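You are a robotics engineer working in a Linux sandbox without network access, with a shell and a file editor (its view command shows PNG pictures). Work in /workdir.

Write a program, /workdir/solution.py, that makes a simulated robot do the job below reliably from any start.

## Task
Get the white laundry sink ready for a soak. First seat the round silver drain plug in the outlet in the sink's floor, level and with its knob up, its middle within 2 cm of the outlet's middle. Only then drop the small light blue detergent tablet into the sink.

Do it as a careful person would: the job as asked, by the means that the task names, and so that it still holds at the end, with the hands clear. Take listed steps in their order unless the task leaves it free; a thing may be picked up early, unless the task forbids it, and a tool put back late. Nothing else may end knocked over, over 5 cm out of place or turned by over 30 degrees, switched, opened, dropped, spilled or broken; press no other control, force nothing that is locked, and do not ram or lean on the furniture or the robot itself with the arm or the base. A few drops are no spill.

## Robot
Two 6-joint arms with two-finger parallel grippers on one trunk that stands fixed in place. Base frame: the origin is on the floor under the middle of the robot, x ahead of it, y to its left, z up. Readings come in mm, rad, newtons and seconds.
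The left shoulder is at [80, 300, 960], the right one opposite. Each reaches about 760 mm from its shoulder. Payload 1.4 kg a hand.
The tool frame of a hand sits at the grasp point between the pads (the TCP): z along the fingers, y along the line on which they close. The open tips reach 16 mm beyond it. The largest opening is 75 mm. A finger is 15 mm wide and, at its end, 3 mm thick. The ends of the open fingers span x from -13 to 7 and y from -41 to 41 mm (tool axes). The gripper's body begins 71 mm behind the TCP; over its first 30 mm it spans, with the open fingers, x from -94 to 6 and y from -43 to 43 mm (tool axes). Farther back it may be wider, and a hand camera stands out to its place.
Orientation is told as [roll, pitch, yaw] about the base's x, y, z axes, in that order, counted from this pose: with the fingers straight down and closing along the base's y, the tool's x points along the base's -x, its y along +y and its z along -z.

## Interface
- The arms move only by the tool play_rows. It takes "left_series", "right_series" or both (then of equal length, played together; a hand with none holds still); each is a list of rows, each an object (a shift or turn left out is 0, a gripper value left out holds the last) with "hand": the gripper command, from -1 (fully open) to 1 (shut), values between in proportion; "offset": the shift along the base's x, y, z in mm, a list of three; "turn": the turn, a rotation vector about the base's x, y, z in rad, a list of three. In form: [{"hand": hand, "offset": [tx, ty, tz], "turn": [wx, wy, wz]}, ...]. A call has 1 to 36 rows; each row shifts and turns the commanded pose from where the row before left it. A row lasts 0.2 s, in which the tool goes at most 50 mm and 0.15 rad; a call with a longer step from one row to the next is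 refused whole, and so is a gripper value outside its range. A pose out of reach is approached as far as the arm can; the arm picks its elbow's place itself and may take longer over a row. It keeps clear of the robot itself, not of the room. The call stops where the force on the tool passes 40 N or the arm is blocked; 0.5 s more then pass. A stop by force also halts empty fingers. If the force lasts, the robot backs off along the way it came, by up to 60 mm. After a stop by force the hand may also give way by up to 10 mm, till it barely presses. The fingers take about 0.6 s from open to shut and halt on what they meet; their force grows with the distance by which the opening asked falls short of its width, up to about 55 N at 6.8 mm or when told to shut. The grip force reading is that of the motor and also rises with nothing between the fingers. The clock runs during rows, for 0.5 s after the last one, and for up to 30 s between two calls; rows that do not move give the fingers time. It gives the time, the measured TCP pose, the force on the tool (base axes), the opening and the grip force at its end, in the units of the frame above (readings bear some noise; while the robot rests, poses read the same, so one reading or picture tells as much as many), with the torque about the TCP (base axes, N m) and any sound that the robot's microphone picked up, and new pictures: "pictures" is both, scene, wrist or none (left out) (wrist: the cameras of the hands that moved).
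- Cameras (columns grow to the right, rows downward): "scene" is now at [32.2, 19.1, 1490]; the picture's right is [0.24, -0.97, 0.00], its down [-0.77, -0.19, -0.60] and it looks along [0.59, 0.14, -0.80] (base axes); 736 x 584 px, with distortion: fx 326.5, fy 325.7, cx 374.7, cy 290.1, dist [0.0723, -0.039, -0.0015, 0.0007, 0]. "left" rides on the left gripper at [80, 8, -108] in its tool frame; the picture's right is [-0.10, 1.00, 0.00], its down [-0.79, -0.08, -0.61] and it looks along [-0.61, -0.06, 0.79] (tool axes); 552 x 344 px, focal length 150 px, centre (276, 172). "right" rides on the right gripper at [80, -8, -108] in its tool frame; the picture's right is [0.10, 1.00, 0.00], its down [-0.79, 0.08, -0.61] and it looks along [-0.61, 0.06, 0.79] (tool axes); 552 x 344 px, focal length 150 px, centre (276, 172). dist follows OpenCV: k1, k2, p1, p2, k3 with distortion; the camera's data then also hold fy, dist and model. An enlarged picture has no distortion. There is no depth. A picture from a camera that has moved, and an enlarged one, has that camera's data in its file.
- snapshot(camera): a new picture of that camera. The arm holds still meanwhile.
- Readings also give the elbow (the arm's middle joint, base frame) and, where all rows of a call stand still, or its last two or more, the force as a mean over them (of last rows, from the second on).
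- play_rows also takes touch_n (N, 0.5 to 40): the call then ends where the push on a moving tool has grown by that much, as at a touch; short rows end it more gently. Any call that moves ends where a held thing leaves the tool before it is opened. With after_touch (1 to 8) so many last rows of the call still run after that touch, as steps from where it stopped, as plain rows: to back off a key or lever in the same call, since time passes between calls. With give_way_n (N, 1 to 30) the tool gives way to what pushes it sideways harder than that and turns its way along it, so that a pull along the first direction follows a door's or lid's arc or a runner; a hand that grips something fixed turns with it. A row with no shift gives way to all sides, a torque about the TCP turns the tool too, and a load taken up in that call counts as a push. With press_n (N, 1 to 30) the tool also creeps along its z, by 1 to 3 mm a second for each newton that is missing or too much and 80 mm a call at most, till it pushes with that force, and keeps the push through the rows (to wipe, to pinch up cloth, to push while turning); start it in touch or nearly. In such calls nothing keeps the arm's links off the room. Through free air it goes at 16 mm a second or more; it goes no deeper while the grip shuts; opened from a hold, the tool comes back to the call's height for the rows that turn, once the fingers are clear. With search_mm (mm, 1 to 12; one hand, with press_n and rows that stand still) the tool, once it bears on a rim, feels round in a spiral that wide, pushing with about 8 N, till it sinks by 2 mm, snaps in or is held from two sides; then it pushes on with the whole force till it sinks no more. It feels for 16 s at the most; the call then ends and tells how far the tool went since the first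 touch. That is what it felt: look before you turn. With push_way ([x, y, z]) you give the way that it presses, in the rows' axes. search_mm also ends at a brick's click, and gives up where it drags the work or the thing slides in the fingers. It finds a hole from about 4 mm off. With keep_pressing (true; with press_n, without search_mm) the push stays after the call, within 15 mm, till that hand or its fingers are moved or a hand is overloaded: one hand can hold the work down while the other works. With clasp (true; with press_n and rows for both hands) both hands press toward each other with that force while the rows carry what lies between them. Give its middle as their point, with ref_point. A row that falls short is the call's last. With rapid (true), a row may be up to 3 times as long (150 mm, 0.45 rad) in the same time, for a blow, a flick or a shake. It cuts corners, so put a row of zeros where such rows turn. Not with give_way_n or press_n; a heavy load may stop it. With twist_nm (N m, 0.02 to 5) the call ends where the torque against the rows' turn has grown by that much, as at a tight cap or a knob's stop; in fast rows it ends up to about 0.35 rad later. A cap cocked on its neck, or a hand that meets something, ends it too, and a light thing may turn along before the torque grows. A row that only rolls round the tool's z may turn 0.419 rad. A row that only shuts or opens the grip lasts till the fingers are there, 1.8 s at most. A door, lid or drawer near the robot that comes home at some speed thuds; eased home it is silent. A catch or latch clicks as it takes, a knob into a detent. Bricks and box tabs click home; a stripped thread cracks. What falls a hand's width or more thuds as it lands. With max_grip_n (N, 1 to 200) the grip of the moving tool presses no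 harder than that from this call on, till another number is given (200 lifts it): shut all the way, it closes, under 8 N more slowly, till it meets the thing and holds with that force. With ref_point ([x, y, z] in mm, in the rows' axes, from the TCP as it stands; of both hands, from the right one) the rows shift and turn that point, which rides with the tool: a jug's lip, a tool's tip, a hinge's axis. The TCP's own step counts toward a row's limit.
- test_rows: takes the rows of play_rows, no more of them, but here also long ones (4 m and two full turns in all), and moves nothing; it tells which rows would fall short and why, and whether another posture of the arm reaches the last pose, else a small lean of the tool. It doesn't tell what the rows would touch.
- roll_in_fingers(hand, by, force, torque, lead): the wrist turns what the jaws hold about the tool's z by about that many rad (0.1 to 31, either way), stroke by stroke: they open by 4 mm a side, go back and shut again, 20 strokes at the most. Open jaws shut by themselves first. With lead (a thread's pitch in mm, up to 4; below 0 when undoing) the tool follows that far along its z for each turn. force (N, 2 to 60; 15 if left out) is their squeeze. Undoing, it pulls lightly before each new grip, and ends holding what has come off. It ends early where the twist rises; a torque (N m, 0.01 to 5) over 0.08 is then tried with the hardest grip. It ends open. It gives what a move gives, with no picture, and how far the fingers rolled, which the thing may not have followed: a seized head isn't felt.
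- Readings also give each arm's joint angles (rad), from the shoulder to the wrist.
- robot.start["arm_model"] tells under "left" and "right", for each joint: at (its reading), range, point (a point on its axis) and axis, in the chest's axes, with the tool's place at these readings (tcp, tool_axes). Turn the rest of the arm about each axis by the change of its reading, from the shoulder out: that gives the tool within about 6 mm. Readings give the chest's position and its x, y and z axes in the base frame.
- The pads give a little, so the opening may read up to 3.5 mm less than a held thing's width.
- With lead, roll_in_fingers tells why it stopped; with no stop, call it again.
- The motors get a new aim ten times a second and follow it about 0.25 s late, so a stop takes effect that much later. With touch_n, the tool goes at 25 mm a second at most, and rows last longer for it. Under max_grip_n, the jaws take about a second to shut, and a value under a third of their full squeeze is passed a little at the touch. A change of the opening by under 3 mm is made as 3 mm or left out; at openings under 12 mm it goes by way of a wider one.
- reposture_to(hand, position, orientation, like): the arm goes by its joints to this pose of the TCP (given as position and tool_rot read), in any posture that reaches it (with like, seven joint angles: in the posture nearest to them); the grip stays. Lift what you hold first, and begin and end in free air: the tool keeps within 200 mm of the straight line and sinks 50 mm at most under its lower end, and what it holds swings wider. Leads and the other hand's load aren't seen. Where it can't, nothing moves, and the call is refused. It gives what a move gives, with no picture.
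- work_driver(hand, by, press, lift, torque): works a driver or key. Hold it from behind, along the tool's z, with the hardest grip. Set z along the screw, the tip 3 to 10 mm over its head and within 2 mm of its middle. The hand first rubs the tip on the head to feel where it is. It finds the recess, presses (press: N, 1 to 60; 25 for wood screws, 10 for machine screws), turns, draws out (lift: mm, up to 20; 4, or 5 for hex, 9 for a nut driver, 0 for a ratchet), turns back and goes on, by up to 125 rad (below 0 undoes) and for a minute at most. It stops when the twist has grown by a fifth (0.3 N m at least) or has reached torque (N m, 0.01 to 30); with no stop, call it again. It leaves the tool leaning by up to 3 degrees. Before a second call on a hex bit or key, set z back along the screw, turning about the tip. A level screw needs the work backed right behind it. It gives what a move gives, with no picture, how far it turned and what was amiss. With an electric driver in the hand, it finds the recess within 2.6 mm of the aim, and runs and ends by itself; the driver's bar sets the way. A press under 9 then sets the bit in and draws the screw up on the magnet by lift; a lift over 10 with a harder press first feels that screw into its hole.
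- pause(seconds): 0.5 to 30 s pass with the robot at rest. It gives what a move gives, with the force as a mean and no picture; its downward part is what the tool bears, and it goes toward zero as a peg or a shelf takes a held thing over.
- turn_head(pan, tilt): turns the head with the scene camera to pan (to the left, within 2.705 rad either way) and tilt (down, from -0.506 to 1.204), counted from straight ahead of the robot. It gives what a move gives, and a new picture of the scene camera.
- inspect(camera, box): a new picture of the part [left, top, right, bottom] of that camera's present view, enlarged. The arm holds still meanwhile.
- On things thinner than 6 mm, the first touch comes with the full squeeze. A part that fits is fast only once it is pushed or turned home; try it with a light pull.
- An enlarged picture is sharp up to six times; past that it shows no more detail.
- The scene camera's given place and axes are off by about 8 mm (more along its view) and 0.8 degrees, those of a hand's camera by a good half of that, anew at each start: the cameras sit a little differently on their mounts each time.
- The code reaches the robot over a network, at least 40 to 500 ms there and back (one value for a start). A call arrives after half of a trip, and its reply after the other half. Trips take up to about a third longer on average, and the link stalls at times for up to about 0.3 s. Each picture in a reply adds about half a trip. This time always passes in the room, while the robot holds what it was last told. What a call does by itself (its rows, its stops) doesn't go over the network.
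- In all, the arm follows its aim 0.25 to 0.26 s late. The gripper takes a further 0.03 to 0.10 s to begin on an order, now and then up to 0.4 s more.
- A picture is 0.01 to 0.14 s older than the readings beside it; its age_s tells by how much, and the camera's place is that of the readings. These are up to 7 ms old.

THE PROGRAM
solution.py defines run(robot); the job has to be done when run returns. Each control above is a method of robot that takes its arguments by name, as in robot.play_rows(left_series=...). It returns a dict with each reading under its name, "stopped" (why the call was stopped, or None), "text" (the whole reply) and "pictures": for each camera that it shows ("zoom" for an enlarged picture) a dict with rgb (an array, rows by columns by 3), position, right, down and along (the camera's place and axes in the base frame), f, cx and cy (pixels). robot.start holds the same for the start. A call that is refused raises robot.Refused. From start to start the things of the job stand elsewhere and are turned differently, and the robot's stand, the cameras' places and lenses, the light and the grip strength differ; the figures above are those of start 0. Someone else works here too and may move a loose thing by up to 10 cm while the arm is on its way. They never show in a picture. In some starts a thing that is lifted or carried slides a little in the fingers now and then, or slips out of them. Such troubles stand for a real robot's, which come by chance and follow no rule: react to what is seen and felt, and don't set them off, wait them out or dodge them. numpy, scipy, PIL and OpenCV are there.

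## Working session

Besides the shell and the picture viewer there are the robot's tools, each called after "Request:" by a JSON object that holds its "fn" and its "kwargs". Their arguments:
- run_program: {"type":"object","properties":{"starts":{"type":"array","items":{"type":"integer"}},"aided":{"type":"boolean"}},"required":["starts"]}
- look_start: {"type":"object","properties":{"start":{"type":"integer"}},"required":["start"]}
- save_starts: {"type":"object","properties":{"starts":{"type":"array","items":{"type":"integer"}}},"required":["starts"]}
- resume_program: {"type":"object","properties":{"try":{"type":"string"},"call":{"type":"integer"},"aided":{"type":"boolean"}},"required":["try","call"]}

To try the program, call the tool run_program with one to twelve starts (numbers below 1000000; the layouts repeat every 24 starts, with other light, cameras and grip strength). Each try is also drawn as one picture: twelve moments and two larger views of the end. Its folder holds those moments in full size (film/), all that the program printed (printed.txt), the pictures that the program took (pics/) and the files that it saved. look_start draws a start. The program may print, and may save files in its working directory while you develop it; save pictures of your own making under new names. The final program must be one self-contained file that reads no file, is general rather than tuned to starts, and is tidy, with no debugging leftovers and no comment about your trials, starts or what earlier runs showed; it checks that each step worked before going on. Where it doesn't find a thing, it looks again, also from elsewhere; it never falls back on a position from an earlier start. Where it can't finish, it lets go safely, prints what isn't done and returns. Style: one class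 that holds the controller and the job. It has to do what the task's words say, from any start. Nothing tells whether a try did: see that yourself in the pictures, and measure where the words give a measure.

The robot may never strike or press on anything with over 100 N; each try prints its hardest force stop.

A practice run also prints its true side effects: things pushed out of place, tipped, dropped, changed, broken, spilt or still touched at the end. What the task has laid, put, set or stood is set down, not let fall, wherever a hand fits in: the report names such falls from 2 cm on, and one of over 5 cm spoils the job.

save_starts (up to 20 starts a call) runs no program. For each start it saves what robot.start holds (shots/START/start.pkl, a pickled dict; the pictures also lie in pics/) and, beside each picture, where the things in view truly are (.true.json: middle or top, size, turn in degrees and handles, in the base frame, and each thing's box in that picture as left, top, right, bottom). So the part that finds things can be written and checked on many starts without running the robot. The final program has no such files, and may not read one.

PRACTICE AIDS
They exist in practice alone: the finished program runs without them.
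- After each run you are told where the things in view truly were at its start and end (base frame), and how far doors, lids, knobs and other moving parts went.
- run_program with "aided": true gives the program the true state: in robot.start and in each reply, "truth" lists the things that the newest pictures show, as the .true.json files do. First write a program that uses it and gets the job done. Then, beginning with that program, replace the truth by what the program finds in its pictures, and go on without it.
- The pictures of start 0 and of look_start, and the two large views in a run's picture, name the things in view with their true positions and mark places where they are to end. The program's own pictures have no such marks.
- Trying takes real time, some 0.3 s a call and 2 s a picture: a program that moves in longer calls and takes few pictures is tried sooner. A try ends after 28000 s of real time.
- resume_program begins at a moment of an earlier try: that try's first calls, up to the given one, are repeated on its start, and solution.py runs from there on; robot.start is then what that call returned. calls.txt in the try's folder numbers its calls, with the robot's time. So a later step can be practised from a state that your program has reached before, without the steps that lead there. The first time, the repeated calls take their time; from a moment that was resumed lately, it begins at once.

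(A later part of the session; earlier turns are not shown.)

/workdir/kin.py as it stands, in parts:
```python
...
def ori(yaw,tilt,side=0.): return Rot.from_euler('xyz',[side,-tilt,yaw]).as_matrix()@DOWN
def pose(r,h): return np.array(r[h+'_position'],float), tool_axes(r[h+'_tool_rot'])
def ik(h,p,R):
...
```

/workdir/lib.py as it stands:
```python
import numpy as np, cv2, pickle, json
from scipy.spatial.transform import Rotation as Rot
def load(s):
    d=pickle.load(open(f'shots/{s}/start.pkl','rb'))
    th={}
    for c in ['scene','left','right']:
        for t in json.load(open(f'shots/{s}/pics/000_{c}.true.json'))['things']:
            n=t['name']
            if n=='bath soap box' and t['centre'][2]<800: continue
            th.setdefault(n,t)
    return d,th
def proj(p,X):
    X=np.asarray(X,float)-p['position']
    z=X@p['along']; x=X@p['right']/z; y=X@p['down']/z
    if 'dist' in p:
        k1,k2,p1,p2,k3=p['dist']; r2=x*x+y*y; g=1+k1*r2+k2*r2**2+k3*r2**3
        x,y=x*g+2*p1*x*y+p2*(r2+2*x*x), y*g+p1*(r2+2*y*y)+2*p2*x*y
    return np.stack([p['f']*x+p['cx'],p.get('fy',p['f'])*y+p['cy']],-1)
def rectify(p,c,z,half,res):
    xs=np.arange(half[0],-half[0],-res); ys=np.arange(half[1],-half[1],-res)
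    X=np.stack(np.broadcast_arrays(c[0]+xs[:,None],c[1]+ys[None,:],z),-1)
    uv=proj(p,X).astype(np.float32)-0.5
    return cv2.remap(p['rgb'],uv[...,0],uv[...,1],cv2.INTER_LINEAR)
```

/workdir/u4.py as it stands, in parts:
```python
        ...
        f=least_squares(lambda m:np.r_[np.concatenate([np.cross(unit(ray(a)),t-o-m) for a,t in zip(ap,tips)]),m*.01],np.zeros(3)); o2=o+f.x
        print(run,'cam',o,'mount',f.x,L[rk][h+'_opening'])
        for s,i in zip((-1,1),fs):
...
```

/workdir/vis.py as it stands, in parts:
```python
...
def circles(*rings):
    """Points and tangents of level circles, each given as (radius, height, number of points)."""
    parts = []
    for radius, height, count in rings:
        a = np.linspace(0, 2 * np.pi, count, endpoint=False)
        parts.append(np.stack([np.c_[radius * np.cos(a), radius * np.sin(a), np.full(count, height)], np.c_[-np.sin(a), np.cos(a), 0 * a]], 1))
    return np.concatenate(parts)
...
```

View /workdir/pics/a.png

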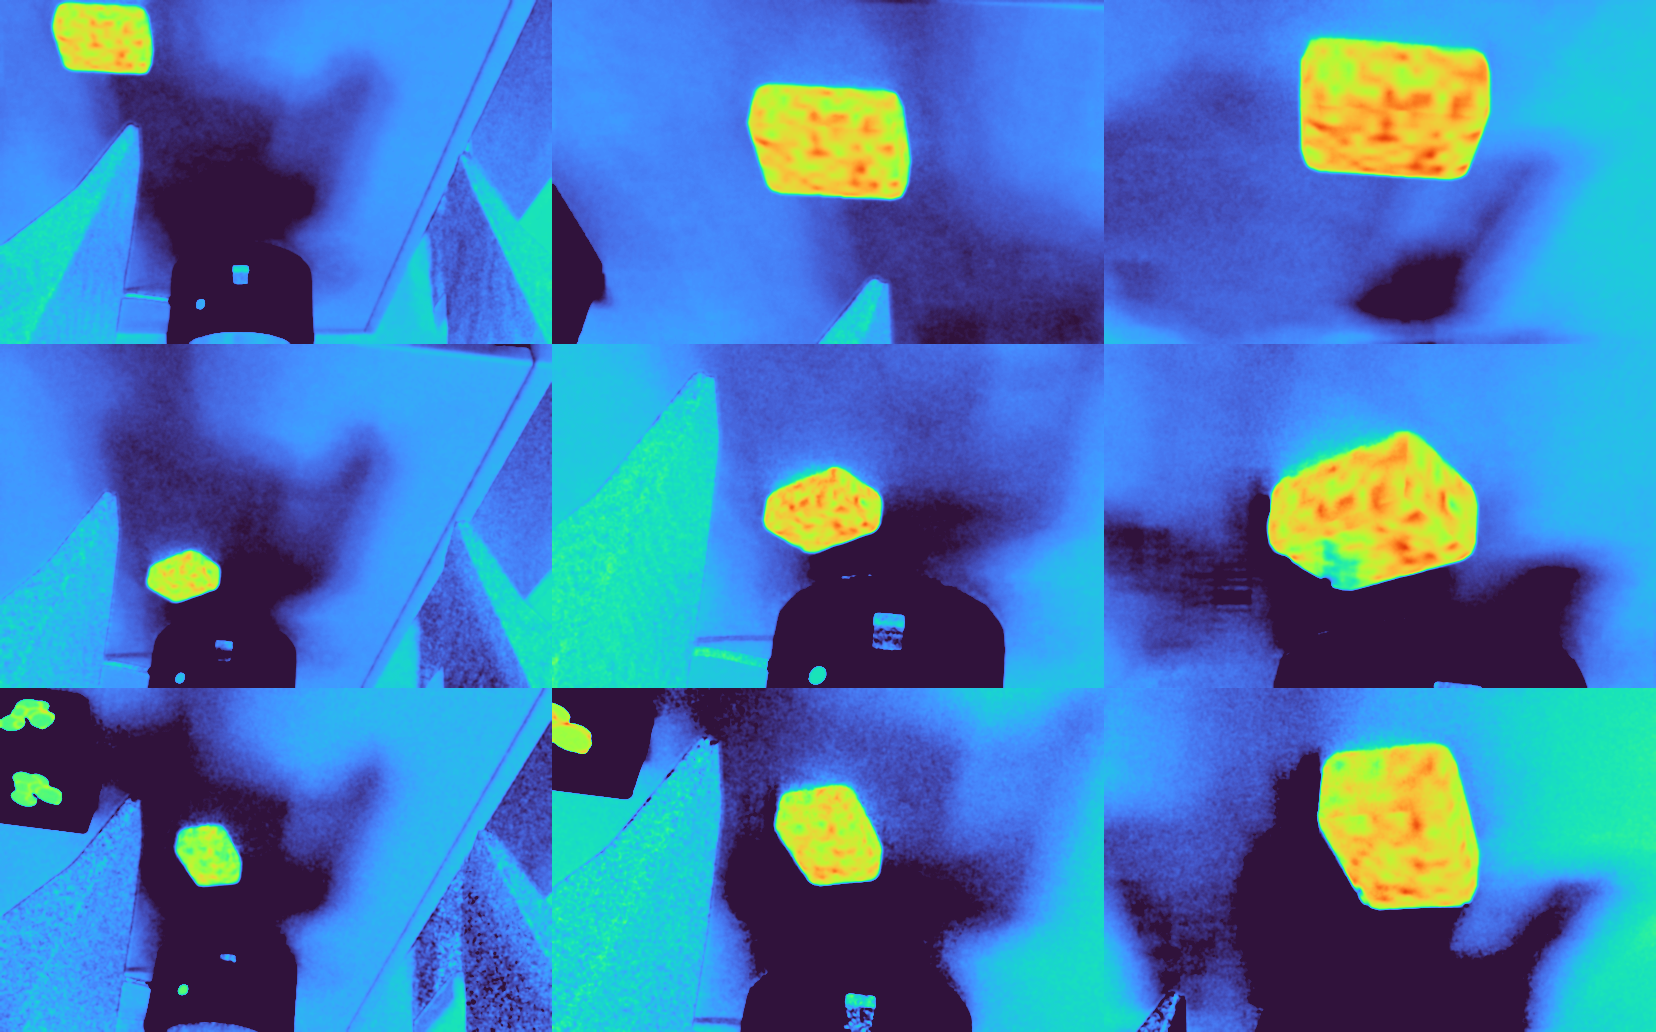

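```bash
cd /workdir; cat > u6.py <<'EOF'
from vis import *
import pickle
from kin import pose
np.set_printoptions(precision=1,suppress=True)
for run in ['005_start9','005_start10','005_start11']:
    L=pickle.load(open(f'runs/{run}/log.pkl','rb')); print(run); last=None; out=[]
    for k,r in L:
        if 'left_position' in r: last=r
        for c,p in (r.get('pictures') or {}).items():
            if p['rgb'].shape[1]!=552 or c=='right' or k[0]=='r': continue
            P,R=pose(last,'left'); out.append(f"{k}{R.T@(np.array(p['position'])-P)}")
    print(' '.join(out))
EOF
python3 u6.py; grep -n "" runs/005_start11/calls.txt | sed -n 5,22p | cut -c1-200
```

```text
005_start9
start[  80.     7.8 -107.6] a[  79.7    8.  -108. ] a_p[  79.3    8.  -108.2] a_o[  79.3    8.  -108.2] a_all[  79.3    8.  -108.2] b[  79.5    8.  -107.4] b_p[  79.6    7.9 -107.3] b_o[  79.6    7.9 -107.3] c[  80.     7.9 -107.9] c_p[  80.     7.9 -108. ] c_o[  80.     7.9 -108. ] c_tips[  79.9    7.9 -108.1] d[  79.7    8.  -107.9] d_p[  79.7    8.  -107.9] d_o[  79.7    8.  -107.9] e[  79.9    8.1 -107.6] e_p[  79.9    8.1 -107.6] e_o[  79.9    8.1 -107.6] g[  79.6    7.8 -107.4] g_p[  79.6    7.8 -107.5] g_o[  79.6    7.8 -107.5]
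005_start10
start[  79.8    7.9 -107.5] a[  79.8    8.3 -107.4] a_p[  79.8    8.5 -107.5] a_o[  79.8    8.5 -107.5] a_all[  79.8    8.5 -107.5] b[  80.4    8.3 -107.6] b_p[  80.3    8.1 -107.4] b_o[  80.2    8.3 -107.4] c[  80.     8.4 -107.6] c_p[  80.     8.4 -107.6] c_o[  80.     8.4 -107.6] c_tips[  80.     8.4 -107.6] d[  80.     8.1 -107.6] d_p[  80.     8.1 -107.5] d_o[  80.     8.1 -107.5] e[  80.3    8.2 -107.3] e_p[  80.2    8.2 -107.3] e_o[  80.2    8.2 -107.3] g[  79.9    8.  -107.4] g_p[  79.8    8.2 -107.5] g_o[  79.8    8.3 -107.6]
005_start11
start[  80.4    8.1 -107.4] a[  80.1    8.2 -107.8] a_p[  80.1    8.1 -107.8] a_o[  80.1    8.1 -107.8] a_all[  80.1    8.1 -107.8] b[  79.9    8.  -107.6] b_p[  79.6    7.9 -107.8] b_o[  80.1    8.  -107.4] c[  79.9    7.9 -107.8] c_p[  75.4    7.8 -107.1] c_o[  75.4    7.8 -107.1] c_tips[  75.3    7.9 -107.1] d[  80.3    8.1 -107.6] d_p[  80.3    8.1 -107.6] d_o[  80.3    8.1 -107.6] e[  80.4    7.6 -107.6] e_p[  80.4    7.6 -107.6] e_o[  80.4    7.6 -107.6] g[  80.1    7.9 -107.7] g_p[  80.2    7.9 -107.7] g_o[  80.2    7.9 -107.7]
5:5 4.2 s play_rows
6:6 4.5 s inspect
7:7 4.7 s inspect
8:8 5.0 s inspect
9:9 7.6 s play_rows
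10:10 7.8 s inspect
11:11 8.1 s inspect
12:12 10.0 s play_rows
13:13 10.3 s inspect
14:14 10.5 s inspect
15:15 10.8 s inspect
16:16 11.1 s inspect
17:17 12.6 s play_rows
18:18 12.9 s inspect
19:19 13.2 s inspect
20:20 13.4 s test_rows
21:21 13.6 s test_rows
22:22 13.8 s test_rows
```

```bash
cd /workdir; python3 - <<'EOF'
from lib import *
d,th=load(0)
m=d['arm_model']['left']
js=m['joints'] if isinstance(m,dict) and 'joints' in m else m
print(type(m), list(m) if isinstance(m,dict) else len(m))
print([(j['at'],j['range']) for j in js])
L=dict(pickle.load(open('runs/005_start9/log.pkl','rb')))
print(L['a']['pictures']['left']['along'],L['a_p']['pictures']['zoom']['along'],{k:v for k,v in L['a_p']['pictures']['zoom'].items() if k!='rgb'})
print(L['head']['pictures']['scene']['along'],L['floor']['pictures']['zoom']['along'])
for s in range(24):
    d,th=load(s); c=np.array(th['laundry sink inside']['top']); b=th['bath soap box']; t=th.get('detergent tablet')
    print(s,(np.array(b['centre'])-c)[:2],b.get('yaw'),None if t is None else (np.array(t['centre'])-c)[:2],end=' | ')
EOF
```

```text
<class 'dict'> ['at', 'range', 'point', 'axis', 'slides', 'tcp', 'tool_axes']Traceback (most recent call last):
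  File "<stdin>", line 6, in <module>
TypeError: string indices must be integers, not 'str'
```

```bash
cd /workdir; python3 - <<'EOF'
from lib import *
d,th=load(0)
for h in('left','right'):
    m=d['arm_model'][h]; print(m['at'],m['range'])
L=dict(pickle.load(open('runs/005_start9/log.pkl','rb')))
print(L['a']['pictures']['left']['along'],{k:v for k,v in L['a_p']['pictures']['zoom'].items() if k!='rgb'})
print(L['head']['pictures']['scene']['along'],L['floor']['pictures']['zoom']['along'])
for s in range(24):
    d,th=load(s); c=np.array(th['laundry sink inside']['top']); b=th.get('bath soap box'); t=th.get('detergent tablet')
    print(s,b and ((np.array(b['centre'])-c)[:2].tolist(),b.get('yaw')),None if t is None else (np.array(t['centre'])-c)[:2],end=' | ')
EOF
```

```text
[-0.00122, 0.46565, 0.0, 1.62473, 1.04632, 1.57656, -0.00401] [[-2.58309, 3.01942], [-1.53589, 2.05949], [0.0, 0.0], [0.03491, 3.05433], [-1.53589, 1.53589], [0.03491, 3.10669], [-2.05949, 2.05949]]
[0.00384, 0.46653, 0.0, 1.62909, 1.04283, 1.57813, -0.00384] [[-2.58309, 3.01942], [-1.53589, 2.05949], [0.0, 0.0], [0.03491, 3.05433], [-1.53589, 1.53589], [0.03491, 3.10669], [-2.05949, 2.05949]]
[ 0.6191 -0.0622 -0.7829] {'position': array([353.4, 218.6, 988.5]), 'right': array([0.1019, 0.9948, 0.002 ]), 'down': array([ 0.7791, -0.0811,  0.6217]), 'along': array([ 0.6186, -0.0619, -0.7833]), 'f': 1032.5, 'cx': 399.8, 'cy': 412.8, 'age_s': 0.053}
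[ 0.5795  0.0572 -0.813 ] [ 0.5795  0.0573 -0.813 ]
0 ([15.0, -653.0], -90.0) [  36. -409.] | 1 ([54.0, -600.0], -90.0) [  96. -512.] | 2 ([15.0, -652.0], -90.0) [  93. -409.] | 3 ([88.0, -600.0], -90.0) [  23. -436.] | 4 ([15.0, -680.0], -90.0) [  38. -391.] | 5 ([49.0, -600.0], -90.0) [ 114. -374.] | 6 ([15.0, -668.0], -90.0) [  12. -520.] | 7 ([77.0, -600.0], -90.0) None | 8 None [  83. -435.] | 9 ([15.0, -637.0], -90.0) None | 10 ([15.0, -658.0], -90.0) [ 110. -486.] | 11 ([15.0, -573.0], -90.0) [  78. -476.] | 12 ([50.0, -600.0], -90.0) [ 110. -431.] | 13 ([-27.0, -600.0], -90.0) [ -32. -428.] | 14 ([-20.0, -600.0], -90.0) [ -34. -406.] | 15 ([-20.0, -600.0], -90.0) [  -9. -442.] | 16 ([15.0, -565.0], -90.0) [ -12. -376.] | 17 ([15.0, -632.0], -90.0) [  78. -408.] | 18 ([15.0, -630.0], -90.0) [  53. -393.] | 19 ([15.0, -636.0], -90.0) [ 113. -419.] | 20 ([15.0, -660.0], -90.0) [  11. -400.] | 21 ([86.0, -600.0], -90.0) [ 109. -448.] | 22 ([15.0, -654.0], -90.0) [ -13. -382.] | 23 ([15.0, -568.0], -90.0) [   6. -458.] | 
```

```bash
cd /workdir; cat > core.py <<'EOF'
"""Seat the drain plug in the laundry sink's outlet, then drop the detergent tablet into the sink.

Lengths are in mm and angles in rad. The head camera finds the sink. Each hand finds its thing with its
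own camera, which it calibrates on the way from its fingertips and from seeing a thing from several sides.
Grips and paths are chosen with a model of the arm made of balls and a model of the room made of boxes.
"""
from types import SimpleNamespace

import cv2
import numpy as np
from scipy.optimize import least_squares
from scipy.spatial.transform import Rotation

UP = np.array([0., 0., 1.])

# The robot.
SHOULDERS = {"left": np.array([60., 300., 960.]), "right": np.array([60., -300., 960.])}
UPPER_ARM, FOREARM, ELBOW_BEND, WRIST_LINK = 264., 252.3, .24, 73.8
WRIST_IN_TOOL = np.array([-44., 0., -166.7])
JOINT_LOW = np.array([-2.58, -1.53, .04, -1.53, -1.53, -2.05])
JOINT_HIGH = np.array([3.01, 2.05, 3.05, 1.53, 1.53, 2.05])
JOINT_PLAY = np.array([2.4, 12.8, 7.2, 8.8, 4., 4.8]) / 1000  # how far friction lets each joint trail
FINGERS_DOWN = np.diag([-1., 1., -1.])
FULL_OPENING = 75.

# The room, measured from the middle of the sink's floor. A box is its low and its high corner.
FLOOR_HEIGHT, RIM_HEIGHT = 550., 300.
FLOOR_HALF, RIM_HALF = np.array([217., 252.]), np.array([241., 276.])
OUTLET_IN_SINK = np.array([30., 0., 0.])
TOWER = np.array([[-50., -730., -550.], [370., -345., 310.]])
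FIXTURES = np.array([
    [[237., -280., 200.], [380., 280., 312.]],  # deck behind the basin
    [[265., -115., 300.], [345., 115., 460.]],  # taps
    [[110., -45., 440.], [360., 45., 760.]],  # spout
    [[-115., -730., -550.], [370., -345., 240.]],  # drawers with their handles
    [[-200., -1500., -550.], [-90., -645., 1500.]],  # open door
    [[370., -1500., -550.], [500., 1500., 1500.]],  # wall
])
SOAP_HEIGHT, LANTERN_HEIGHT = 32., 260.

# The things of the job.
KNOB_HEIGHT, KNOB_WIDTHS = 23., (6., 24.)
TABLET_SIZE, TABLET_ROUNDING, TABLET_WIDTHS = np.array([36., 26., 16.]), 2.5, (12., 41.)
SEAT_TOLERANCE = 12.

# Looking poses: place over the sink's floor, yaw and tilt of the hand.
SINK_LOOKOUTS = [((-90, 30, 335), 0., .15), ((-70, -80, 240), -.4, .3), ((-70, 110, 300), .4, .2)]
TOWER_LOOKOUTS = [((-40, -470, 495), 0., .6), ((-30, -370, 440), -.35, .6), ((-20, -520, 450), .1, .5)]

WANTED_MARGIN, LEAST_MARGIN = 30., 5.
HOVER_HEIGHTS, CARRY_HEIGHT = (75., 30.), 28.
ATTEMPTS = 6


def unit(vector):
    return vector / np.linalg.norm(vector, axis=-1, keepdims=True)


def grid(*axes):
    return np.stack(np.meshgrid(*axes, indexing="ij"), -1).astype(float)


def turned(rotation_vector):
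    return Rotation.from_rotvec(rotation_vector).as_matrix()


def turn_between(start, end):
    return Rotation.from_matrix(end @ np.swapaxes(start, -1, -2)).as_rotvec()


def pointing(yaw, tilt):
    """Tool axes with a level closing line and the fingers leaning forward from straight down by tilt."""
    return turned(np.multiply.outer(yaw, UP)) @ turned(np.multiply.outer(tilt, [0., -1., 0.])) @ FINGERS_DOWN


def curve(start, goal, bends, count):
    """Poses from start to goal; bends (3 x 5) bow the line by sine waves in x, y, z, yaw and tilt."""
    share = np.linspace(0, 1, count)[:, None]
    bow = np.sin(np.pi * share * [1, 2, 3]) @ bends
    places = start[0] + share * (goal[0] - start[0]) + bow[:, :3]
    axes = turned(share * turn_between(start[1], goal[1])) @ start[1]
    return places, turned(bow[:, 3:4] * UP) @ axes @ turned(bow[:, 4:] * [0, 1, 0])


def arm_joints(side, places, axes):
    """Joint angles for each tool pose, and how much farther the arm could stretch."""
    wrist = places + axes @ WRIST_IN_TOOL - SHOULDERS[side]
    swing = np.arctan2(wrist[:, 1], wrist[:, 0])
    out = np.c_[np.cos(swing), np.sin(swing), 0 * swing]
    fingers = axes[:, :, 2]
    pitch = np.arctan2((fingers * out).sum(1), fingers[:, 2]) % (2 * np.pi)
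    ahead = (wrist * out).sum(1) - 20 - WRIST_LINK * np.sin(pitch)
    above = wrist[:, 2] - WRIST_LINK * np.cos(pitch)
    span = np.hypot(ahead, above)
    bend = np.arccos(np.clip((span ** 2 - UPPER_ARM ** 2 - FOREARM ** 2) / (2 * UPPER_ARM * FOREARM), -1, 1))
    shoulder = np.arctan2(ahead, above) - np.arctan2(FOREARM * np.sin(bend), UPPER_ARM + FOREARM * np.cos(bend))
    elbow = bend + ELBOW_BEND
    sideways = np.arcsin(np.clip((fingers * np.cross(UP, out)).sum(1), -1, 1))
    unrolled = np.cos(pitch)[:, None] * out - np.sin(pitch)[:, None] * UP
    roll = np.arctan2((np.cross(unrolled, axes[:, :, 0]) * fingers).sum(1), (unrolled * axes[:, :, 0]).sum(1))
    return np.c_[swing, shoulder, elbow, pitch - shoulder - elbow, sideways, roll], UPPER_ARM + FOREARM - span


def arm_links(side, joints):
    """Tool poses for the joint angles, and balls (centres, radius) that fill the arm's links."""
    swing, shoulder, elbow, wrist, sideways, roll = joints.T[:, :, None]
    out = np.c_[np.cos(swing), np.sin(swing), 0 * swing]
    across = np.cross(UP, out)

    def leaning(angle):
        return np.sin(angle) * out + np.cos(angle) * UP

    pitch = shoulder + elbow + wrist
    upper, fore, unrolled = leaning(shoulder), leaning(shoulder + elbow), leaning(pitch + np.pi / 2)
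    at_elbow = SHOULDERS[side] + 20 * out + UPPER_ARM * upper
    at_wrist = at_elbow + FOREARM * leaning(shoulder + elbow - ELBOW_BEND)
    at_hand = at_wrist + WRIST_LINK * leaning(pitch)
    z = np.cos(sideways) * leaning(pitch) + np.sin(sideways) * across
    x = np.cos(roll) * unrolled + np.sin(roll) * np.cross(z, unrolled)
    axes = np.stack([x, np.cross(z, x), z], 2)
    balls = [(at_elbow - back * upper, 36) for back in (55, 105)]
    balls += [(at_wrist - back * fore, 30) for back in (50, 85, 120, 160)]
    balls += [(at_elbow + aside * across, 37) for aside in (-16, 16)]
    balls += [(at_wrist - 205 * fore + aside * across, 32) for aside in (-16, 16)]
    balls += [(at_wrist, 42), (at_hand - 10 * unrolled, 40), (at_hand - 50 * unrolled, 34)]
    return at_hand - axes @ WRIST_IN_TOOL, axes, balls


def hand_balls(side, opening):
    """Balls (x, y, z, radius) in tool axes that fill the hand and its camera; the last two are the fingertips."""
    half = opening / 2
    body = [(-44, 0, -135, 32), (-44, 0, -105, 32), (88, 8 if side == "left" else -8, -116, 19), (30, 0, -120, 10)]
    finger = [(-80, 25, -80, 18), (-66, half + 18, -78, 22), (-22, half + 18, -72, 22), (-22, half + 14, -42, 20),
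              (-8, half + 5, -12, 10), (0, half + 2, 9, 9)]
    return np.array(body + [(x, sign * y, z, radius) for x, y, z, radius in finger for sign in (-1, 1)], float)


def box_distance(points, box):
    """Distance from a box, negative inside it."""
    beyond = np.maximum(box[0] - points, points - box[1])
    return np.linalg.norm(np.maximum(beyond, 0), axis=-1) + np.minimum(beyond.max(-1), 0)


def off_basin_wall(points):
    """Level distance from the middle of the basin's sloping wall, negative inside it."""
    corner_radius = 45
    half = RIM_HALF - 20 * np.clip(1 - points[..., 2:] / RIM_HEIGHT, 0, 1) - corner_radius
    return box_distance(points[..., :2], (-half, half)) - corner_radius


def as_view(picture):
    return SimpleNamespace(rgb=picture["rgb"], origin=np.array(picture["position"], float), focal=picture["f"],
                           axes=np.array([picture[way] for way in ("right", "down", "along")], float),
                           centre=np.array([picture["cx"], picture["cy"]]))


def project(view, points):
    local = (points - view.origin) @ view.axes.T
    return view.focal * local[..., :2] / np.maximum(local[..., 2:], 1.) + view.centre


def pixels_per_mm(view, points):
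    return view.focal / max(np.median((points - view.origin) @ view.axes[2]), 50.)


def on_level(view, pixels, height):
    """Where the rays through the pixels meet a level plane below the camera."""
    rays = np.c_[(pixels - view.centre) / view.focal, np.ones(len(pixels))] @ view.axes
    return view.origin + rays * (height - view.origin[2]) / np.minimum(rays[:, 2:], -1e-6)


def sample(image, pixels):
    return cv2.remap(image, (pixels - .5).astype(np.float32), None, cv2.INTER_LINEAR)


def disc(radius):
    return cv2.getStructuringElement(cv2.MORPH_ELLIPSE, (2 * int(radius) + 1,) * 2)


def patch(centre, half_x, half_y):
    """A level grid of places around a centre."""
    return centre + grid(np.arange(-half_x, half_x + 1, 2), np.arange(-half_y, half_y + 1, 2), [0])[:, :, 0]


def circles(*rings):
    """Points and tangents of level circles, each given as (radius, height, number of points)."""
    parts = []
    for radius, height, count in rings:
        angle = np.linspace(0, 2 * np.pi, count, endpoint=False)
        outward = np.c_[np.cos(angle), np.sin(angle), 0 * angle]
        parts.append(np.stack([radius * outward + height * UP, np.cross(UP, outward)], 1))
    return np.concatenate(parts)


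def polyline(*corners):
    """Points and tangents along straight lines through the corners."""
    parts = []
    for start, end in zip(np.array(corners[:-1], float), np.array(corners[1:], float)):
        count = int(np.linalg.norm(end - start) / 1.5) + 1
        points = start + np.outer((np.arange(count) + .5) / count, end - start)
        parts.append(np.stack([points, np.tile(unit(end - start), (count, 1))], 1))
    return np.concatenate(parts)


# A shape is its edges, points on its face, and what it counts when these points are black.
SHAPES = {
    "plug": (circles((33.8, 4, 64), (27.5, 6.4, 16), (6, 8, 12), (8, 26, 12), (9.5, 23, 12)),
             circles((18, 7, 8), (24, 7, 12), (29, 5, 12))[:, 0], -.1),
    "outlet": (circles((20.4, 2, 28), (30.2, 0, 40), (44.5, 1, 40)), circles((25.3, 1, 24))[:, 0], .05),
}
FINGER_EDGE = polyline((-17, 37.5, 2.5), (-6, 37.5, 15.8), (7, 37.5, 16.5), (7, 40, 16.5), (7, 43, -1.5), (7, 46, -12))
FINGER_EDGES = np.concatenate([FINGER_EDGE, FINGER_EDGE * [1, -1, 1]])


def brightness_slopes(grey, blur):
    """Slopes at one scale, with strong edges toned down so that faint ones count too."""
    band = cv2.GaussianBlur(grey, (0, 0), blur) - cv2.GaussianBlur(grey, (0, 0), 3 * blur)
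    slopes = np.dstack([cv2.Sobel(band, cv2.CV_32F, 1, 0), cv2.Sobel(band, cv2.CV_32F, 0, 1)]) * (blur / 8)
    return slopes / (1 + np.linalg.norm(slopes, axis=2, keepdims=True) / .05) ** .75


def shape_scores(view, slopes, black, shape, places):
    """How well the picture's edges follow the shape's edges, for the shape put at each place."""
    edges, face, black_worth = shape
    scores = []
    for part in np.array_split(places.reshape(-1, 1, 3), places.size // 10000 + 1):
        pixels = project(view, part + edges[:, 0])
        tangent = unit(project(view, part + edges.sum(1)) - pixels)
        slope = sample(slopes, pixels)
        across = abs(slope[..., 0] * tangent[..., 1] - slope[..., 1] * tangent[..., 0])
        along = abs((slope * tangent).sum(-1))
        blackness = sample(black, project(view, part + face)).mean(1)
        scores.append((np.sqrt(across + .002) - np.sqrt(along + .002)).mean(1) + black_worth * blackness)
    return np.concatenate(scores).reshape(places.shape[:-1])


def fit_shape(view, shape, places):
    """Score and place of the shape's best match, begun on a grid of places and refined in depth too."""
    scale = pixels_per_mm(view, places)
    grey = np.log(view.rgb.astype(np.float32).mean(2) + 12)
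    darker = cv2.morphologyEx(cv2.blur(grey, (3, 3)), cv2.MORPH_BLACKHAT, np.ones((int(16 * scale) | 1,) * 2))
    black = cv2.morphologyEx((darker > .95).astype(np.float32), cv2.MORPH_OPEN, disc(1.2 * scale))
    coarse, middle, fine = (brightness_slopes(grey, max(.9, blur * scale)) for blur in (1.1, .6, .35))
    if shape[2] < 0:
        coarse *= 1 - cv2.dilate(black, disc(3.3 * scale))[..., None]
    scores = shape_scores(view, coarse, black, shape, places)
    peaks = scores == cv2.dilate(scores, np.ones((7, 7)))
    matches = []
    for place in places[peaks][np.argsort(-scores[peaks])[:5]]:
        ray = place - view.origin
        aside = unit(np.cross(ray, view.axes[1]))
        ways = np.array([aside, unit(np.cross(ray, aside)), ray / 55])
        for slopes, step, count in ((middle, .8, 7), (fine, .25, 4)):
            tries = place + step * grid(*[np.arange(-count, count + 1)] * 3).reshape(-1, 3) @ ways
            scores = shape_scores(view, slopes, black, shape, tries)
            place = tries[scores.argmax()]
        matches.append((scores.max(), place))
    return max(matches, key=lambda match: match[0])


def fit_rim(view):
    """Score, middle of the floor and yaw of the sink whose bright rim best matches the picture."""
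    step = 2.5
    places = grid(np.arange(100, 1100, step), np.arange(-500, 800, step), [FLOOR_HEIGHT + RIM_HEIGHT])[:, :, 0]
    from_above = sample(np.log(view.rgb.min(2).astype(np.float32) + 12), project(view, places))
    ridges = cv2.morphologyEx(cv2.GaussianBlur(from_above, (0, 0), .8), cv2.MORPH_TOPHAT, disc(3))
    ridges = np.clip(ridges / .08, 0, 1)
    around = grid(*[np.arange(-400, 401, step)] * 2, [RIM_HEIGHT])[:, :, 0]
    matches = []
    for yaw in np.radians(np.arange(-20, 21)):
        off = off_basin_wall(around @ turned(yaw * UP))
        line, band = np.exp(-(off / 5) ** 2), np.exp(-(off / 18) ** 2)
        scores = cv2.filter2D(ridges, -1, line / line.sum() - band / band.sum(), borderType=cv2.BORDER_CONSTANT)
        matches.append((scores.max(), places.reshape(-1, 3)[scores.argmax()] - RIM_HEIGHT * UP, yaw))
    return max(matches, key=lambda match: match[0])


def colours(view):
    return cv2.GaussianBlur(view.rgb.astype(np.float32), (0, 0), 1.).transpose(2, 0, 1) + 25


def blobs(mask):
    """Outlines of the patches of a mask, as pixel coordinates."""
    cleaned = cv2.morphologyEx(mask.astype(np.uint8), cv2.MORPH_OPEN, disc(2))
    found = cv2.findContours(cleaned, cv2.RETR_EXTERNAL, cv2.CHAIN_APPROX_NONE)[0]
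    return [outline[:, 0].astype(np.float32) + .5 for outline in found]


def fit_block(view, outline, guess):
    """Misfit, middle and yaw of the rounded block of the tablet's size whose silhouette is the outline."""
    ways = circles((1, 0, 32))[:, 0, :2].T
    extent = (outline @ ways).max(0) + .5
    corners = grid(*[[-1, 1]] * 3).reshape(-1, 3) * (TABLET_SIZE / 2 - TABLET_ROUNDING)

    def misfit(pose):
        seen = project(view, pose[:3] + corners @ turned(pose[3] * UP).T)
        return ((seen @ ways).max(0) - extent) / pixels_per_mm(view, pose[:3]) + TABLET_ROUNDING

    fits = [least_squares(misfit, np.r_[guess, yaw], x_scale=[1, 1, 1, .05], loss="soft_l1", max_nfev=40)
            for yaw in np.arange(4) * np.pi / 4]
    best = min(fits, key=lambda fit: fit.cost)
    return np.sqrt(np.mean(best.fun ** 2)), best.x[:3], best.x[3]


def fit_tablet(view, places):
    """Middle and yaw of the light blue block that lies among the places, or None."""
    red, green, blue = colours(view)
    blueness = np.log(blue / red)
    blueness -= np.median(sample(blueness, project(view, places)))
    pink = (red > 1.6 * green).astype(np.float32)
    area = (places.min((0, 1)) - 25, places.max((0, 1)) + 25)
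    matches = []
    for level in (.08, .13, .2):
        for outline in blobs((blueness > level) & (red < 1.15 * green)):
            middle = outline.mean(0)
            guess = on_level(view, middle[None], places[0, 0, 2])[0]
            size = cv2.contourArea(outline) / pixels_per_mm(view, guess) ** 2
            on_print = sample(pink, (middle + 1.3 * (outline - middle))[None]).mean() > .5
            if box_distance(guess, area) < 0 and 300 < size < 2500 and not on_print:
                misfit, place, yaw = fit_block(view, outline, guess)
                if misfit < 1.2 and np.linalg.norm(place - guess) < .25 * np.linalg.norm(guess - view.origin):
                    matches.append((misfit + level, place, yaw))
    return min(matches, key=lambda match: match[0])[1:] if matches else None


class SoakJob:
    """The robot's controller and the job. A pose is (place of the TCP, true tool axes)."""

    def __init__(self, robot):
        self.robot = robot
        self.left, self.right = self.new_hand("left"), self.new_hand("right")
        self.head_view = self.outlet_from_head = None
        self.sink_axes = np.eye(3)
        self.tower_shots = []
        self.clutter = []
        self.undone = ["the plug is not seated in the outlet", "the tablet is not in the sink"]

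    def run(self):
        try:
            self.find_sink()
            self.seat_plug()
            self.drop_tablet()
            self.keep_plug_seated()
            print("The plug is seated and the tablet lies in the sink.")
        except (RuntimeError, self.robot.Refused) as trouble:
            self.let_go()
            print(f"Stopped, as {trouble}. Not done: {'; '.join(self.undone) or 'the hands may not be clear'}.")

    # ---- The hands' state

    def new_hand(self, side):
        hand = SimpleNamespace(side=side, skew=np.zeros(3), play=np.zeros(6), sink=None, taken_at=None,
                               sightings=[], marks={}, tablet_yaw=0., eye_known=False)
        self.read(hand, self.robot.start)
        hand.home = (hand.place, hand.read_axes)
        hand.lens = as_view(self.robot.start["pictures"][side])
        hand.lens.origin = (hand.lens.origin - hand.place) @ hand.read_axes
        hand.lens.axes = hand.lens.axes @ hand.read_axes
        hand.eye = hand.lens.origin
        return hand

    @staticmethod
    def read(hand, reply):
        hand.place = np.array(reply[hand.side + "_position"], float)
        hand.read_axes = Rotation.from_euler("xyz", reply[hand.side + "_tool_rot"]).as_matrix() @ FINGERS_DOWN
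        hand.opening = reply[hand.side + "_opening"]

    @staticmethod
    def pose(hand):
        """The hand truly stands turned about its TCP by its skew from what the motors read."""
        return hand.place, hand.read_axes @ turned(hand.skew)

    def in_room(self, hand, offset):
        return hand.sink + np.asarray(offset, float) @ self.sink_axes.T

    def in_sink_frame(self, hand, points):
        return (points - hand.sink) @ self.sink_axes

    # ---- Planning

    def margins(self, hand, places, axes, opening, tips_may_touch=False):
        """For each pose, the room left to every ball of the arm, to full stretch and to the joints' ends."""
        joints, stretch = arm_joints(hand.side, places, axes)
        read_joints, read_stretch = arm_joints(hand.side, places, axes @ turned(-hand.skew))
        links, parts = arm_links(hand.side, joints)[2], hand_balls(hand.side, opening)
        centres = np.concatenate([np.stack([centre for centre, _ in links], 1),
                                  places[:, None] + parts[:, :3] @ axes.transpose(0, 2, 1)], 1)
        centres = self.in_sink_frame(hand, centres)
        below = np.minimum(centres[..., 2], box_distance(centres, TOWER))
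        if tips_may_touch:
            below[:, -2:] += 2 * WANTED_MARGIN
        wall = np.hypot(np.maximum(abs(off_basin_wall(centres)) - 4, 0), np.maximum(centres[..., 2] - RIM_HEIGHT - 5, 0))
        room = np.min([below, wall] + [box_distance(centres, box) for box in [*FIXTURES, *self.clutter]], 0)
        travel_left = np.min([joints - JOINT_LOW, JOINT_HIGH - joints, read_joints - JOINT_LOW, JOINT_HIGH - read_joints], 0)
        travel_left[:, 2] = JOINT_HIGH[2] - joints[:, 2]
        return np.c_[room - np.r_[[radius for _, radius in links], parts[:, 3]],
                     3 * np.minimum(stretch + 2, read_stretch), 200 * travel_left]

    def grip_worth(self, hand, places, axes, opening):
        """Rates poses by their least margin, there and on the way down, and by how little the hand has to turn."""
        margin = np.min([self.margins(hand, places + height * UP, axes, opening, True).min(1)
                         for height in (0., *HOVER_HEIGHTS)], 0)
        turn = np.linalg.norm(turn_between(self.pose(hand)[1], axes), axis=1)
        return np.where(margin > LEAST_MARGIN, np.minimum(margin, WANTED_MARGIN) - 6 * turn, -np.inf)

    def route(self, hand, goal, opening):
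        """A curve to the goal that keeps off the room; a hand that carries something keeps its tilt."""
        start = self.pose(hand)
        units = np.array([100, 100, 100, .5, .4 if hand.taken_at is None else 0])

        def faults(bends):
            places, axes = curve(start, goal, bends.reshape(3, 5) * units, 36)
            lack = np.maximum(WANTED_MARGIN - self.margins(hand, places, axes, opening), 0)
            steps = np.linalg.norm(np.diff(places, axis=0), axis=1)
            return np.r_[np.linalg.norm(lack ** 2, axis=1) / 15, steps / 6, 5 * bends]

        at_ends = self.margins(hand, *curve(start, goal, np.zeros((3, 5)), 2), opening).min()
        routes = []
        for rise in (0., 1., 2.5):
            fit = least_squares(faults, np.r_[0, 0, rise, np.zeros(12)], diff_step=None, ftol=.003, max_nfev=40)
            places, axes = curve(start, goal, fit.x.reshape(3, 5) * units, 150)
            routes.append((self.margins(hand, places, axes, opening).min(), places, axes))
            if routes[-1][0] > min(at_ends, 20) - 2:
                break
        margin, places, axes = max(routes, key=lambda found: found[0])
        if margin < min(at_ends - 2, LEAST_MARGIN):
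            raise RuntimeError(f"the {hand.side} hand has no free way")
        return places, axes

    # ---- Moving

    def play(self, hand, rows, **options):
        reply = self.robot.play_rows(**{hand.side + "_series": rows}, **options)
        self.read(hand, reply)
        return not reply["stopped"]

    def follow(self, hand, places, axes, step, opening=None):
        """Runs along poses, easing in and out and leading each joint by its play. False if it was stopped."""
        turns = np.linalg.norm(turn_between(axes[:-1], axes[1:]), axis=1)
        lengths = np.r_[0, np.cumsum(np.maximum(np.linalg.norm(np.diff(places, axis=0), axis=1), 330 * turns))]
        count = int(1.5 * lengths[-1] / step) + 2
        picks = np.searchsorted(lengths, lengths[-1] * (1 - np.cos(np.linspace(0, np.pi, count + 1))) / 2)
        picks[-1] = len(lengths) - 1
        places, axes = places[picks], axes[picks] @ turned(-hand.skew)
        joints = arm_joints(hand.side, places, axes)[0]
        plays = [hand.play]
        for change in np.diff(joints, axis=0):
            plays.append(np.clip(plays[-1] + 8 * change, -JOINT_PLAY, JOINT_PLAY))
        hand.play = plays[-1]
        plain, led = arm_links(hand.side, joints), arm_links(hand.side, joints + plays)
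        places, axes = places + led[0] - plain[0], led[1] @ plain[1].transpose(0, 2, 1) @ axes
        rows = [{"offset": shift.tolist(), "turn": turn.tolist()}
                for shift, turn in zip(np.diff(places, axis=0), turn_between(axes[:-1], axes[1:]))] + [{}, {}]
        if opening is not None:
            rows[0]["hand"] = 1 - 2 * opening / FULL_OPENING
        return all(self.play(hand, rows[first:first + 36]) for first in range(0, len(rows), 36))

    def glide(self, hand, goal, step=10.):
        return self.follow(hand, *curve(self.pose(hand), goal, np.zeros((3, 5)), 100), step)

    def travel(self, hand, goal, opening=None, step=28.):
        return self.follow(hand, *self.route(hand, goal, opening or hand.opening), step, opening)

    def settle(self, hand, goal):
        """Goes straight to the goal and takes up what the soft joints leave. False if it does not get there."""
        for _ in range(4):
            if not self.glide(hand, goal, 7.):
                return False
            if np.linalg.norm(goal[0] - hand.place) < 1.5:
                break
        return np.linalg.norm(goal[0] - hand.place) < 5

    def rise(self, hand, height):
        place, axes = self.pose(hand)
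        return self.glide(hand, (place + height * UP, axes))

    def go_to_lookout(self, hand, lookout):
        offset, yaw, tilt = lookout
        return self.travel(hand, (self.in_room(hand, offset), self.sink_axes @ pointing(yaw, tilt)), FULL_OPENING)

    def park(self, hand):
        """Back to where the hand began, but well off the open door."""
        offset = self.in_sink_frame(hand, hand.home[0])
        offset[1:] = np.maximum(offset[1:], [-480, RIM_HEIGHT + 70])
        for _ in range(3):
            if self.travel(hand, (self.in_room(hand, offset), hand.home[1])):
                return
        raise RuntimeError(f"the {hand.side} hand cannot get back")

    def shut(self, hand, force):
        self.play(hand, [{"hand": 1}, {}, {}], max_grip_n=force)

    def release(self, hand, opening):
        self.play(hand, [{"hand": 1 - 2 * opening / FULL_OPENING}, {}])
        hand.taken_at = None
        self.rise(hand, HOVER_HEIGHTS[0])

    def let_go(self):
        """Puts what a hand holds back where it was taken, and clears the hands."""
        for hand in (self.left, self.right):
            try:
                if hand.taken_at is not None:
                    place, axes = hand.taken_at
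                    if self.travel(hand, (place + CARRY_HEIGHT * UP, axes)):
                        self.glide(hand, (place, axes))
                        self.release(hand, hand.opening + 25)
                if hand.sink is not None:
                    self.park(hand)
            except (RuntimeError, self.robot.Refused) as trouble:
                print(f"The {hand.side} hand stays where it is, as {trouble}.")

    # ---- Looking

    def enlarge(self, camera, view, points):
        """An enlarged picture of the points, or None if their middle is out of the camera's view."""
        pixels, size = project(view, points.reshape(-1, 3)), np.array(view.rgb.shape[1::-1])
        low, high = np.clip(pixels.min(0), 0, size), np.clip(pixels.max(0), 0, size)
        if np.prod(high - low) < .3 * np.prod(np.ptp(pixels, axis=0)):
            return None
        half = size / 2 * np.clip(((high - low) / size).max(), 1 / 6, 1)
        middle = np.clip((low + high) / 2, half, size - half)
        box = np.round(np.r_[middle - half, middle + half]).astype(int).tolist()
        return as_view(self.robot.inspect(camera=camera, box=box)["pictures"]["zoom"])

    def shoot(self, hand, points):
        """A picture of the points by the hand's camera, with the hand's pose at that moment, or None."""
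        aim = SimpleNamespace(picture=hand.lens, place=hand.place, read_axes=hand.read_axes)
        picture = self.enlarge(hand.side, self.view_of(hand, aim), points)
        if picture is None:
            return None
        hand.read_axes = Rotation.from_matrix(picture.axes.T @ hand.lens.axes).as_matrix()
        hand.place = picture.origin - hand.read_axes @ hand.lens.origin
        return SimpleNamespace(picture=picture, place=hand.place, read_axes=hand.read_axes)

    @staticmethod
    def view_of(hand, shot):
        """The shot's picture with the camera's pose as it is best known now."""
        axes = shot.read_axes @ turned(hand.skew)
        return SimpleNamespace(rgb=shot.picture.rgb, focal=shot.picture.focal, centre=shot.picture.centre,
                               origin=shot.place + axes @ hand.eye, axes=hand.lens.axes @ axes.T)

    def calibrate_eye(self, hand):
        """Finds where the camera truly sits on the hand from where it sees the open fingers."""
        if hand.eye_known or hand.opening < FULL_OPENING - 1:
            return
        shifts = grid(*[np.arange(-16, 17)] * 2) @ np.array([[.8, 0, .6], [0, 1, 0]])
        place, axes = self.pose(hand)
        view = self.view_of(hand, self.shoot(hand, place + (shifts[::32, ::32, None] + FINGER_EDGES[:, 0]) @ axes.T))
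        place, axes = self.pose(hand)
        score, found = fit_shape(view, (FINGER_EDGES @ axes.T, np.zeros((1, 3)), 0), place + shifts @ axes.T)
        if score > .09:
            hand.eye, hand.eye_known = hand.eye - (found - place) @ axes, True

    def spot(self, hand, name, places):
        """Looks for a thing among the places and notes where it is. False if it is not seen there."""
        shot = self.shoot(hand, places[::len(places) - 1, ::places.shape[1] - 1, None] + circles((36, 12, 8))[:, 0])
        if shot is None:
            return False
        view = self.view_of(hand, shot)
        if name == "tablet":
            found = fit_tablet(view, places)
            if found is None:
                return False
            place, hand.tablet_yaw = found
        else:
            score, place = fit_shape(view, SHAPES[name], places)
            if score < .045:
                return False
        self.note(hand, name, place)
        return True

    def spot_again(self, hand, name, reach=24):
        """Looks closely where the thing was last seen."""
        return self.spot(hand, name, patch(hand.marks[name], reach, reach))

    def note(self, hand, name, place):
        """Adds a sighting and adjusts the hand's skew to it. A loose thing that disagrees has been moved."""
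        seen = (place - hand.place) @ self.pose(hand)[1]
        earlier = [sighting.label for sighting in hand.sightings if sighting.label[0] == name]
        on_tower = self.in_sink_frame(hand, place)[2] > RIM_HEIGHT / 2
        sighting = SimpleNamespace(
            label=max(earlier, default=(name, 0)), place=hand.place, read_axes=hand.read_axes, seen=seen,
            ray=unit(seen - hand.eye), distance=np.linalg.norm(seen - hand.eye), depth_error=.04 if name == "tablet" else .015,
            height=FLOOR_HEIGHT + on_tower * TOWER[1, 2] + (name == "tablet") * TABLET_SIZE[2] / 2)
        hand.sightings.append(sighting)
        skew, marks, misfit = self.adjust(hand)
        if misfit > 3 and name != "outlet":
            sighting.label = (name, sighting.label[1] + 1)
            skew, marks, misfit = self.adjust(hand)
        hand.skew = skew
        hand.marks.update({label[0]: mark for label, mark in sorted(marks.items())})
        if "outlet" in hand.marks:
            hand.sink = hand.marks["outlet"] - self.sink_axes @ OUTLET_IN_SINK
        else:
            hand.sink = np.r_[hand.sink[:2], FLOOR_HEIGHT + hand.marks[name][2] - sighting.height]

    def adjust(self, hand):
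        """The skew and the things' places that agree best with all sightings, and the newest thing's misfit."""
        newest = {sighting.label: sighting for sighting in hand.sightings}

        def misfits(values):
            marks, skew = dict(zip(newest, values[3:].reshape(-1, 3))), turned(values[:3])
            terms = []
            for sighting in hand.sightings:
                miss = (marks[sighting.label] - sighting.place) @ sighting.read_axes @ skew - sighting.seen
                deep = miss @ sighting.ray
                # The arm's own errors change with its posture, so sightings from far off count less.
                slack = .6 + .003 * sighting.distance + .015 * np.linalg.norm(sighting.place - hand.place)
                terms += [(miss - deep * sighting.ray) / slack, [deep / np.hypot(slack, sighting.depth_error * sighting.distance)]]
            terms += [[(marks[label][2] - sighting.height) / 6] for label, sighting in newest.items()]
            terms += [(mark - self.outlet_from_head)[:2] / 18 for label, mark in marks.items() if label[0] == "outlet"]
            return np.concatenate([*terms, values[:3] / .06])

        guesses = [s.place + s.read_axes @ turned(hand.skew) @ s.seen for s in newest.values()]
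        fit = least_squares(misfits, np.concatenate([hand.skew, *guesses]), x_scale="jac")
        per_sighting = np.linalg.norm(fit.fun[:4 * len(hand.sightings)].reshape(-1, 4), axis=1)
        same = [sighting.label == hand.sightings[-1].label for sighting in hand.sightings]
        return fit.x[:3], dict(zip(newest, fit.x[3:].reshape(-1, 3))), per_sighting[same].max()

    def sink_floor(self, hand, height=0.):
        return self.in_room(hand, patch(height * UP, *FLOOR_HALF))

    def tower_top(self, hand, height=0.):
        middle = np.r_[TOWER.mean(0)[:2], TOWER[1, 2] + height]
        return self.in_room(hand, patch(middle, *(TOWER[1, :2] - TOWER[0, :2]) / 2))

    def map_clutter(self, hand):
        """Boxes round the pink soap and the red lantern on the tower, from all pictures of its top so far."""
        shot = self.shoot(hand, self.tower_top(hand))
        self.tower_shots += [shot] if shot else []
        self.clutter = []
        for view in (self.view_of(hand, shot) for shot in self.tower_shots):
            red, green, blue = colours(view)
            for kind, height in ((blue > 1.12 * green, SOAP_HEIGHT), (blue <= 1.12 * green, LANTERN_HEIGHT)):
                for outline in blobs(kind & (red > 1.7 * green)):
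                    foot = self.in_sink_frame(hand, on_level(view, outline, hand.sink[2] + TOWER[1, 2]))
                    box = np.array([foot.min(0), foot.max(0) + height * UP])
                    if box_distance(np.median(foot, 0)[:2], TOWER[:, :2]) < -8 and np.ptp(foot[:, 1]) > 30:
                        self.clutter.append(box)

    # ---- The sink and the plug

    def find_sink(self):
        """Finds the basin's rim and the outlet within it with the head camera."""
        for pan, tilt in ((.1, .95), (.4, 1.05), (-.25, 1.05), (.1, .7)):
            self.head_view = as_view(self.robot.turn_head(pan=pan, tilt=tilt)["pictures"]["scene"])
            view = self.enlarge("scene", self.head_view, on_level(
                self.head_view, self.head_view.centre * [[.35, .35], [1.65, 1.65]], FLOOR_HEIGHT))
            score, sink, yaw = fit_rim(view)
            self.sink_axes = turned(yaw * UP)
            self.outlet_from_head = self.spot_from_head("outlet", sink + self.sink_axes @ OUTLET_IN_SINK, 40)
            if score > .1 and self.outlet_from_head is not None:
                self.left.sink = self.right.sink = sink
                return
        raise RuntimeError("the sink and its outlet are not in sight")

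    def spot_from_head(self, name, centre, reach):
        """Where on the sink's floor the head camera sees the thing near the centre, or None."""
        view = self.enlarge("scene", self.head_view, patch(centre, reach + 50, reach + 50))
        if view is None:
            return None
        score, place = fit_shape(view, SHAPES[name], patch(centre, reach, reach))
        return on_level(view, project(view, place[None]), FLOOR_HEIGHT)[0] if score > .045 else None

    def plug_is_seated(self):
        """Checked by the head camera; the model only matches a plug that lies level with its knob up."""
        plug = self.spot_from_head("plug", self.outlet_from_head, 24)
        return plug is not None and np.linalg.norm(plug - self.outlet_from_head) < SEAT_TOLERANCE

    def survey_sink(self):
        """Looks at the sink's floor from two sides or more, till the outlet and the plug are both known."""
        hand, outlet_looks, plug_seen = self.left, 0, False
        for lookout in SINK_LOOKOUTS * 2:
            if not self.go_to_lookout(hand, lookout):
                continue
            self.calibrate_eye(hand)
            if "outlet" in hand.marks:
                outlet_looks += self.spot_again(hand, "outlet", 40)
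            else:
                outlet_looks += self.spot(hand, "outlet", patch(self.outlet_from_head, 100, 100))
            plug_seen = (plug_seen and self.spot_again(hand, "plug")) or self.spot(hand, "plug", self.sink_floor(hand))
            if plug_seen and outlet_looks >= 2:
                return
        raise RuntimeError("the plug is not in sight" if outlet_looks else "the outlet is not in sight")

    def knob_grips(self, name, tilts, opening):
        """For each tilt the best pose that holds the knob of a plug at this mark, and its worth."""
        hand = self.left
        angles = grid(tilts, np.radians(np.arange(-150, 121, 6)))
        axes = pointing(angles[..., 1].ravel(), angles[..., 0].ravel())
        places = hand.marks[name] + KNOB_HEIGHT * UP - 7 * axes[:, :, 2]
        worth = self.grip_worth(hand, places, axes, opening).reshape(len(tilts), -1)
        best = worth.argmax(1) + np.arange(len(tilts)) * worth.shape[1]
        return places[best], axes[best], worth.max(1)

    def plug_grip(self):
        """A grip whose tilt also suits the outlet, so that the plug stays level, and the opening for it."""
        tilts, opening = np.radians(np.arange(0, 56, 2.5)), 44.
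        places, axes, worth = self.knob_grips("plug", tilts, opening)
        at_outlet = self.knob_grips("outlet", tilts, opening)[2]
        both = worth + at_outlet + np.minimum(worth, at_outlet)
        if both.max() == -np.inf:
            raise RuntimeError("the plug is out of reach")
        return (places[both.argmax()], axes[both.argmax()]), opening

    def take(self, hand, name, choose_grip, widths, force):
        """Comes down on a thing, looking again at each step, then grips and lifts it. False if any step fails."""
        for height in (HOVER_HEIGHTS[0], *HOVER_HEIGHTS):
            (place, axes), opening = choose_grip()
            if not self.travel(hand, (place + height * UP, axes), opening) or not self.spot_again(hand, name):
                return False
        (target, _), _ = choose_grip(axes)
        if np.linalg.norm(target - place) > 10:
            return False
        held = False
        if self.settle(hand, (target, axes)):
            self.shut(hand, force)
            held = widths[0] < hand.opening < widths[1]
        if held:
            hand.taken_at = self.pose(hand)
            held = self.rise(hand, CARRY_HEIGHT) and widths[0] < hand.opening < widths[1]
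        if not held:
            self.release(hand, opening)
        return held
EOF
```

```text
(no output)
```

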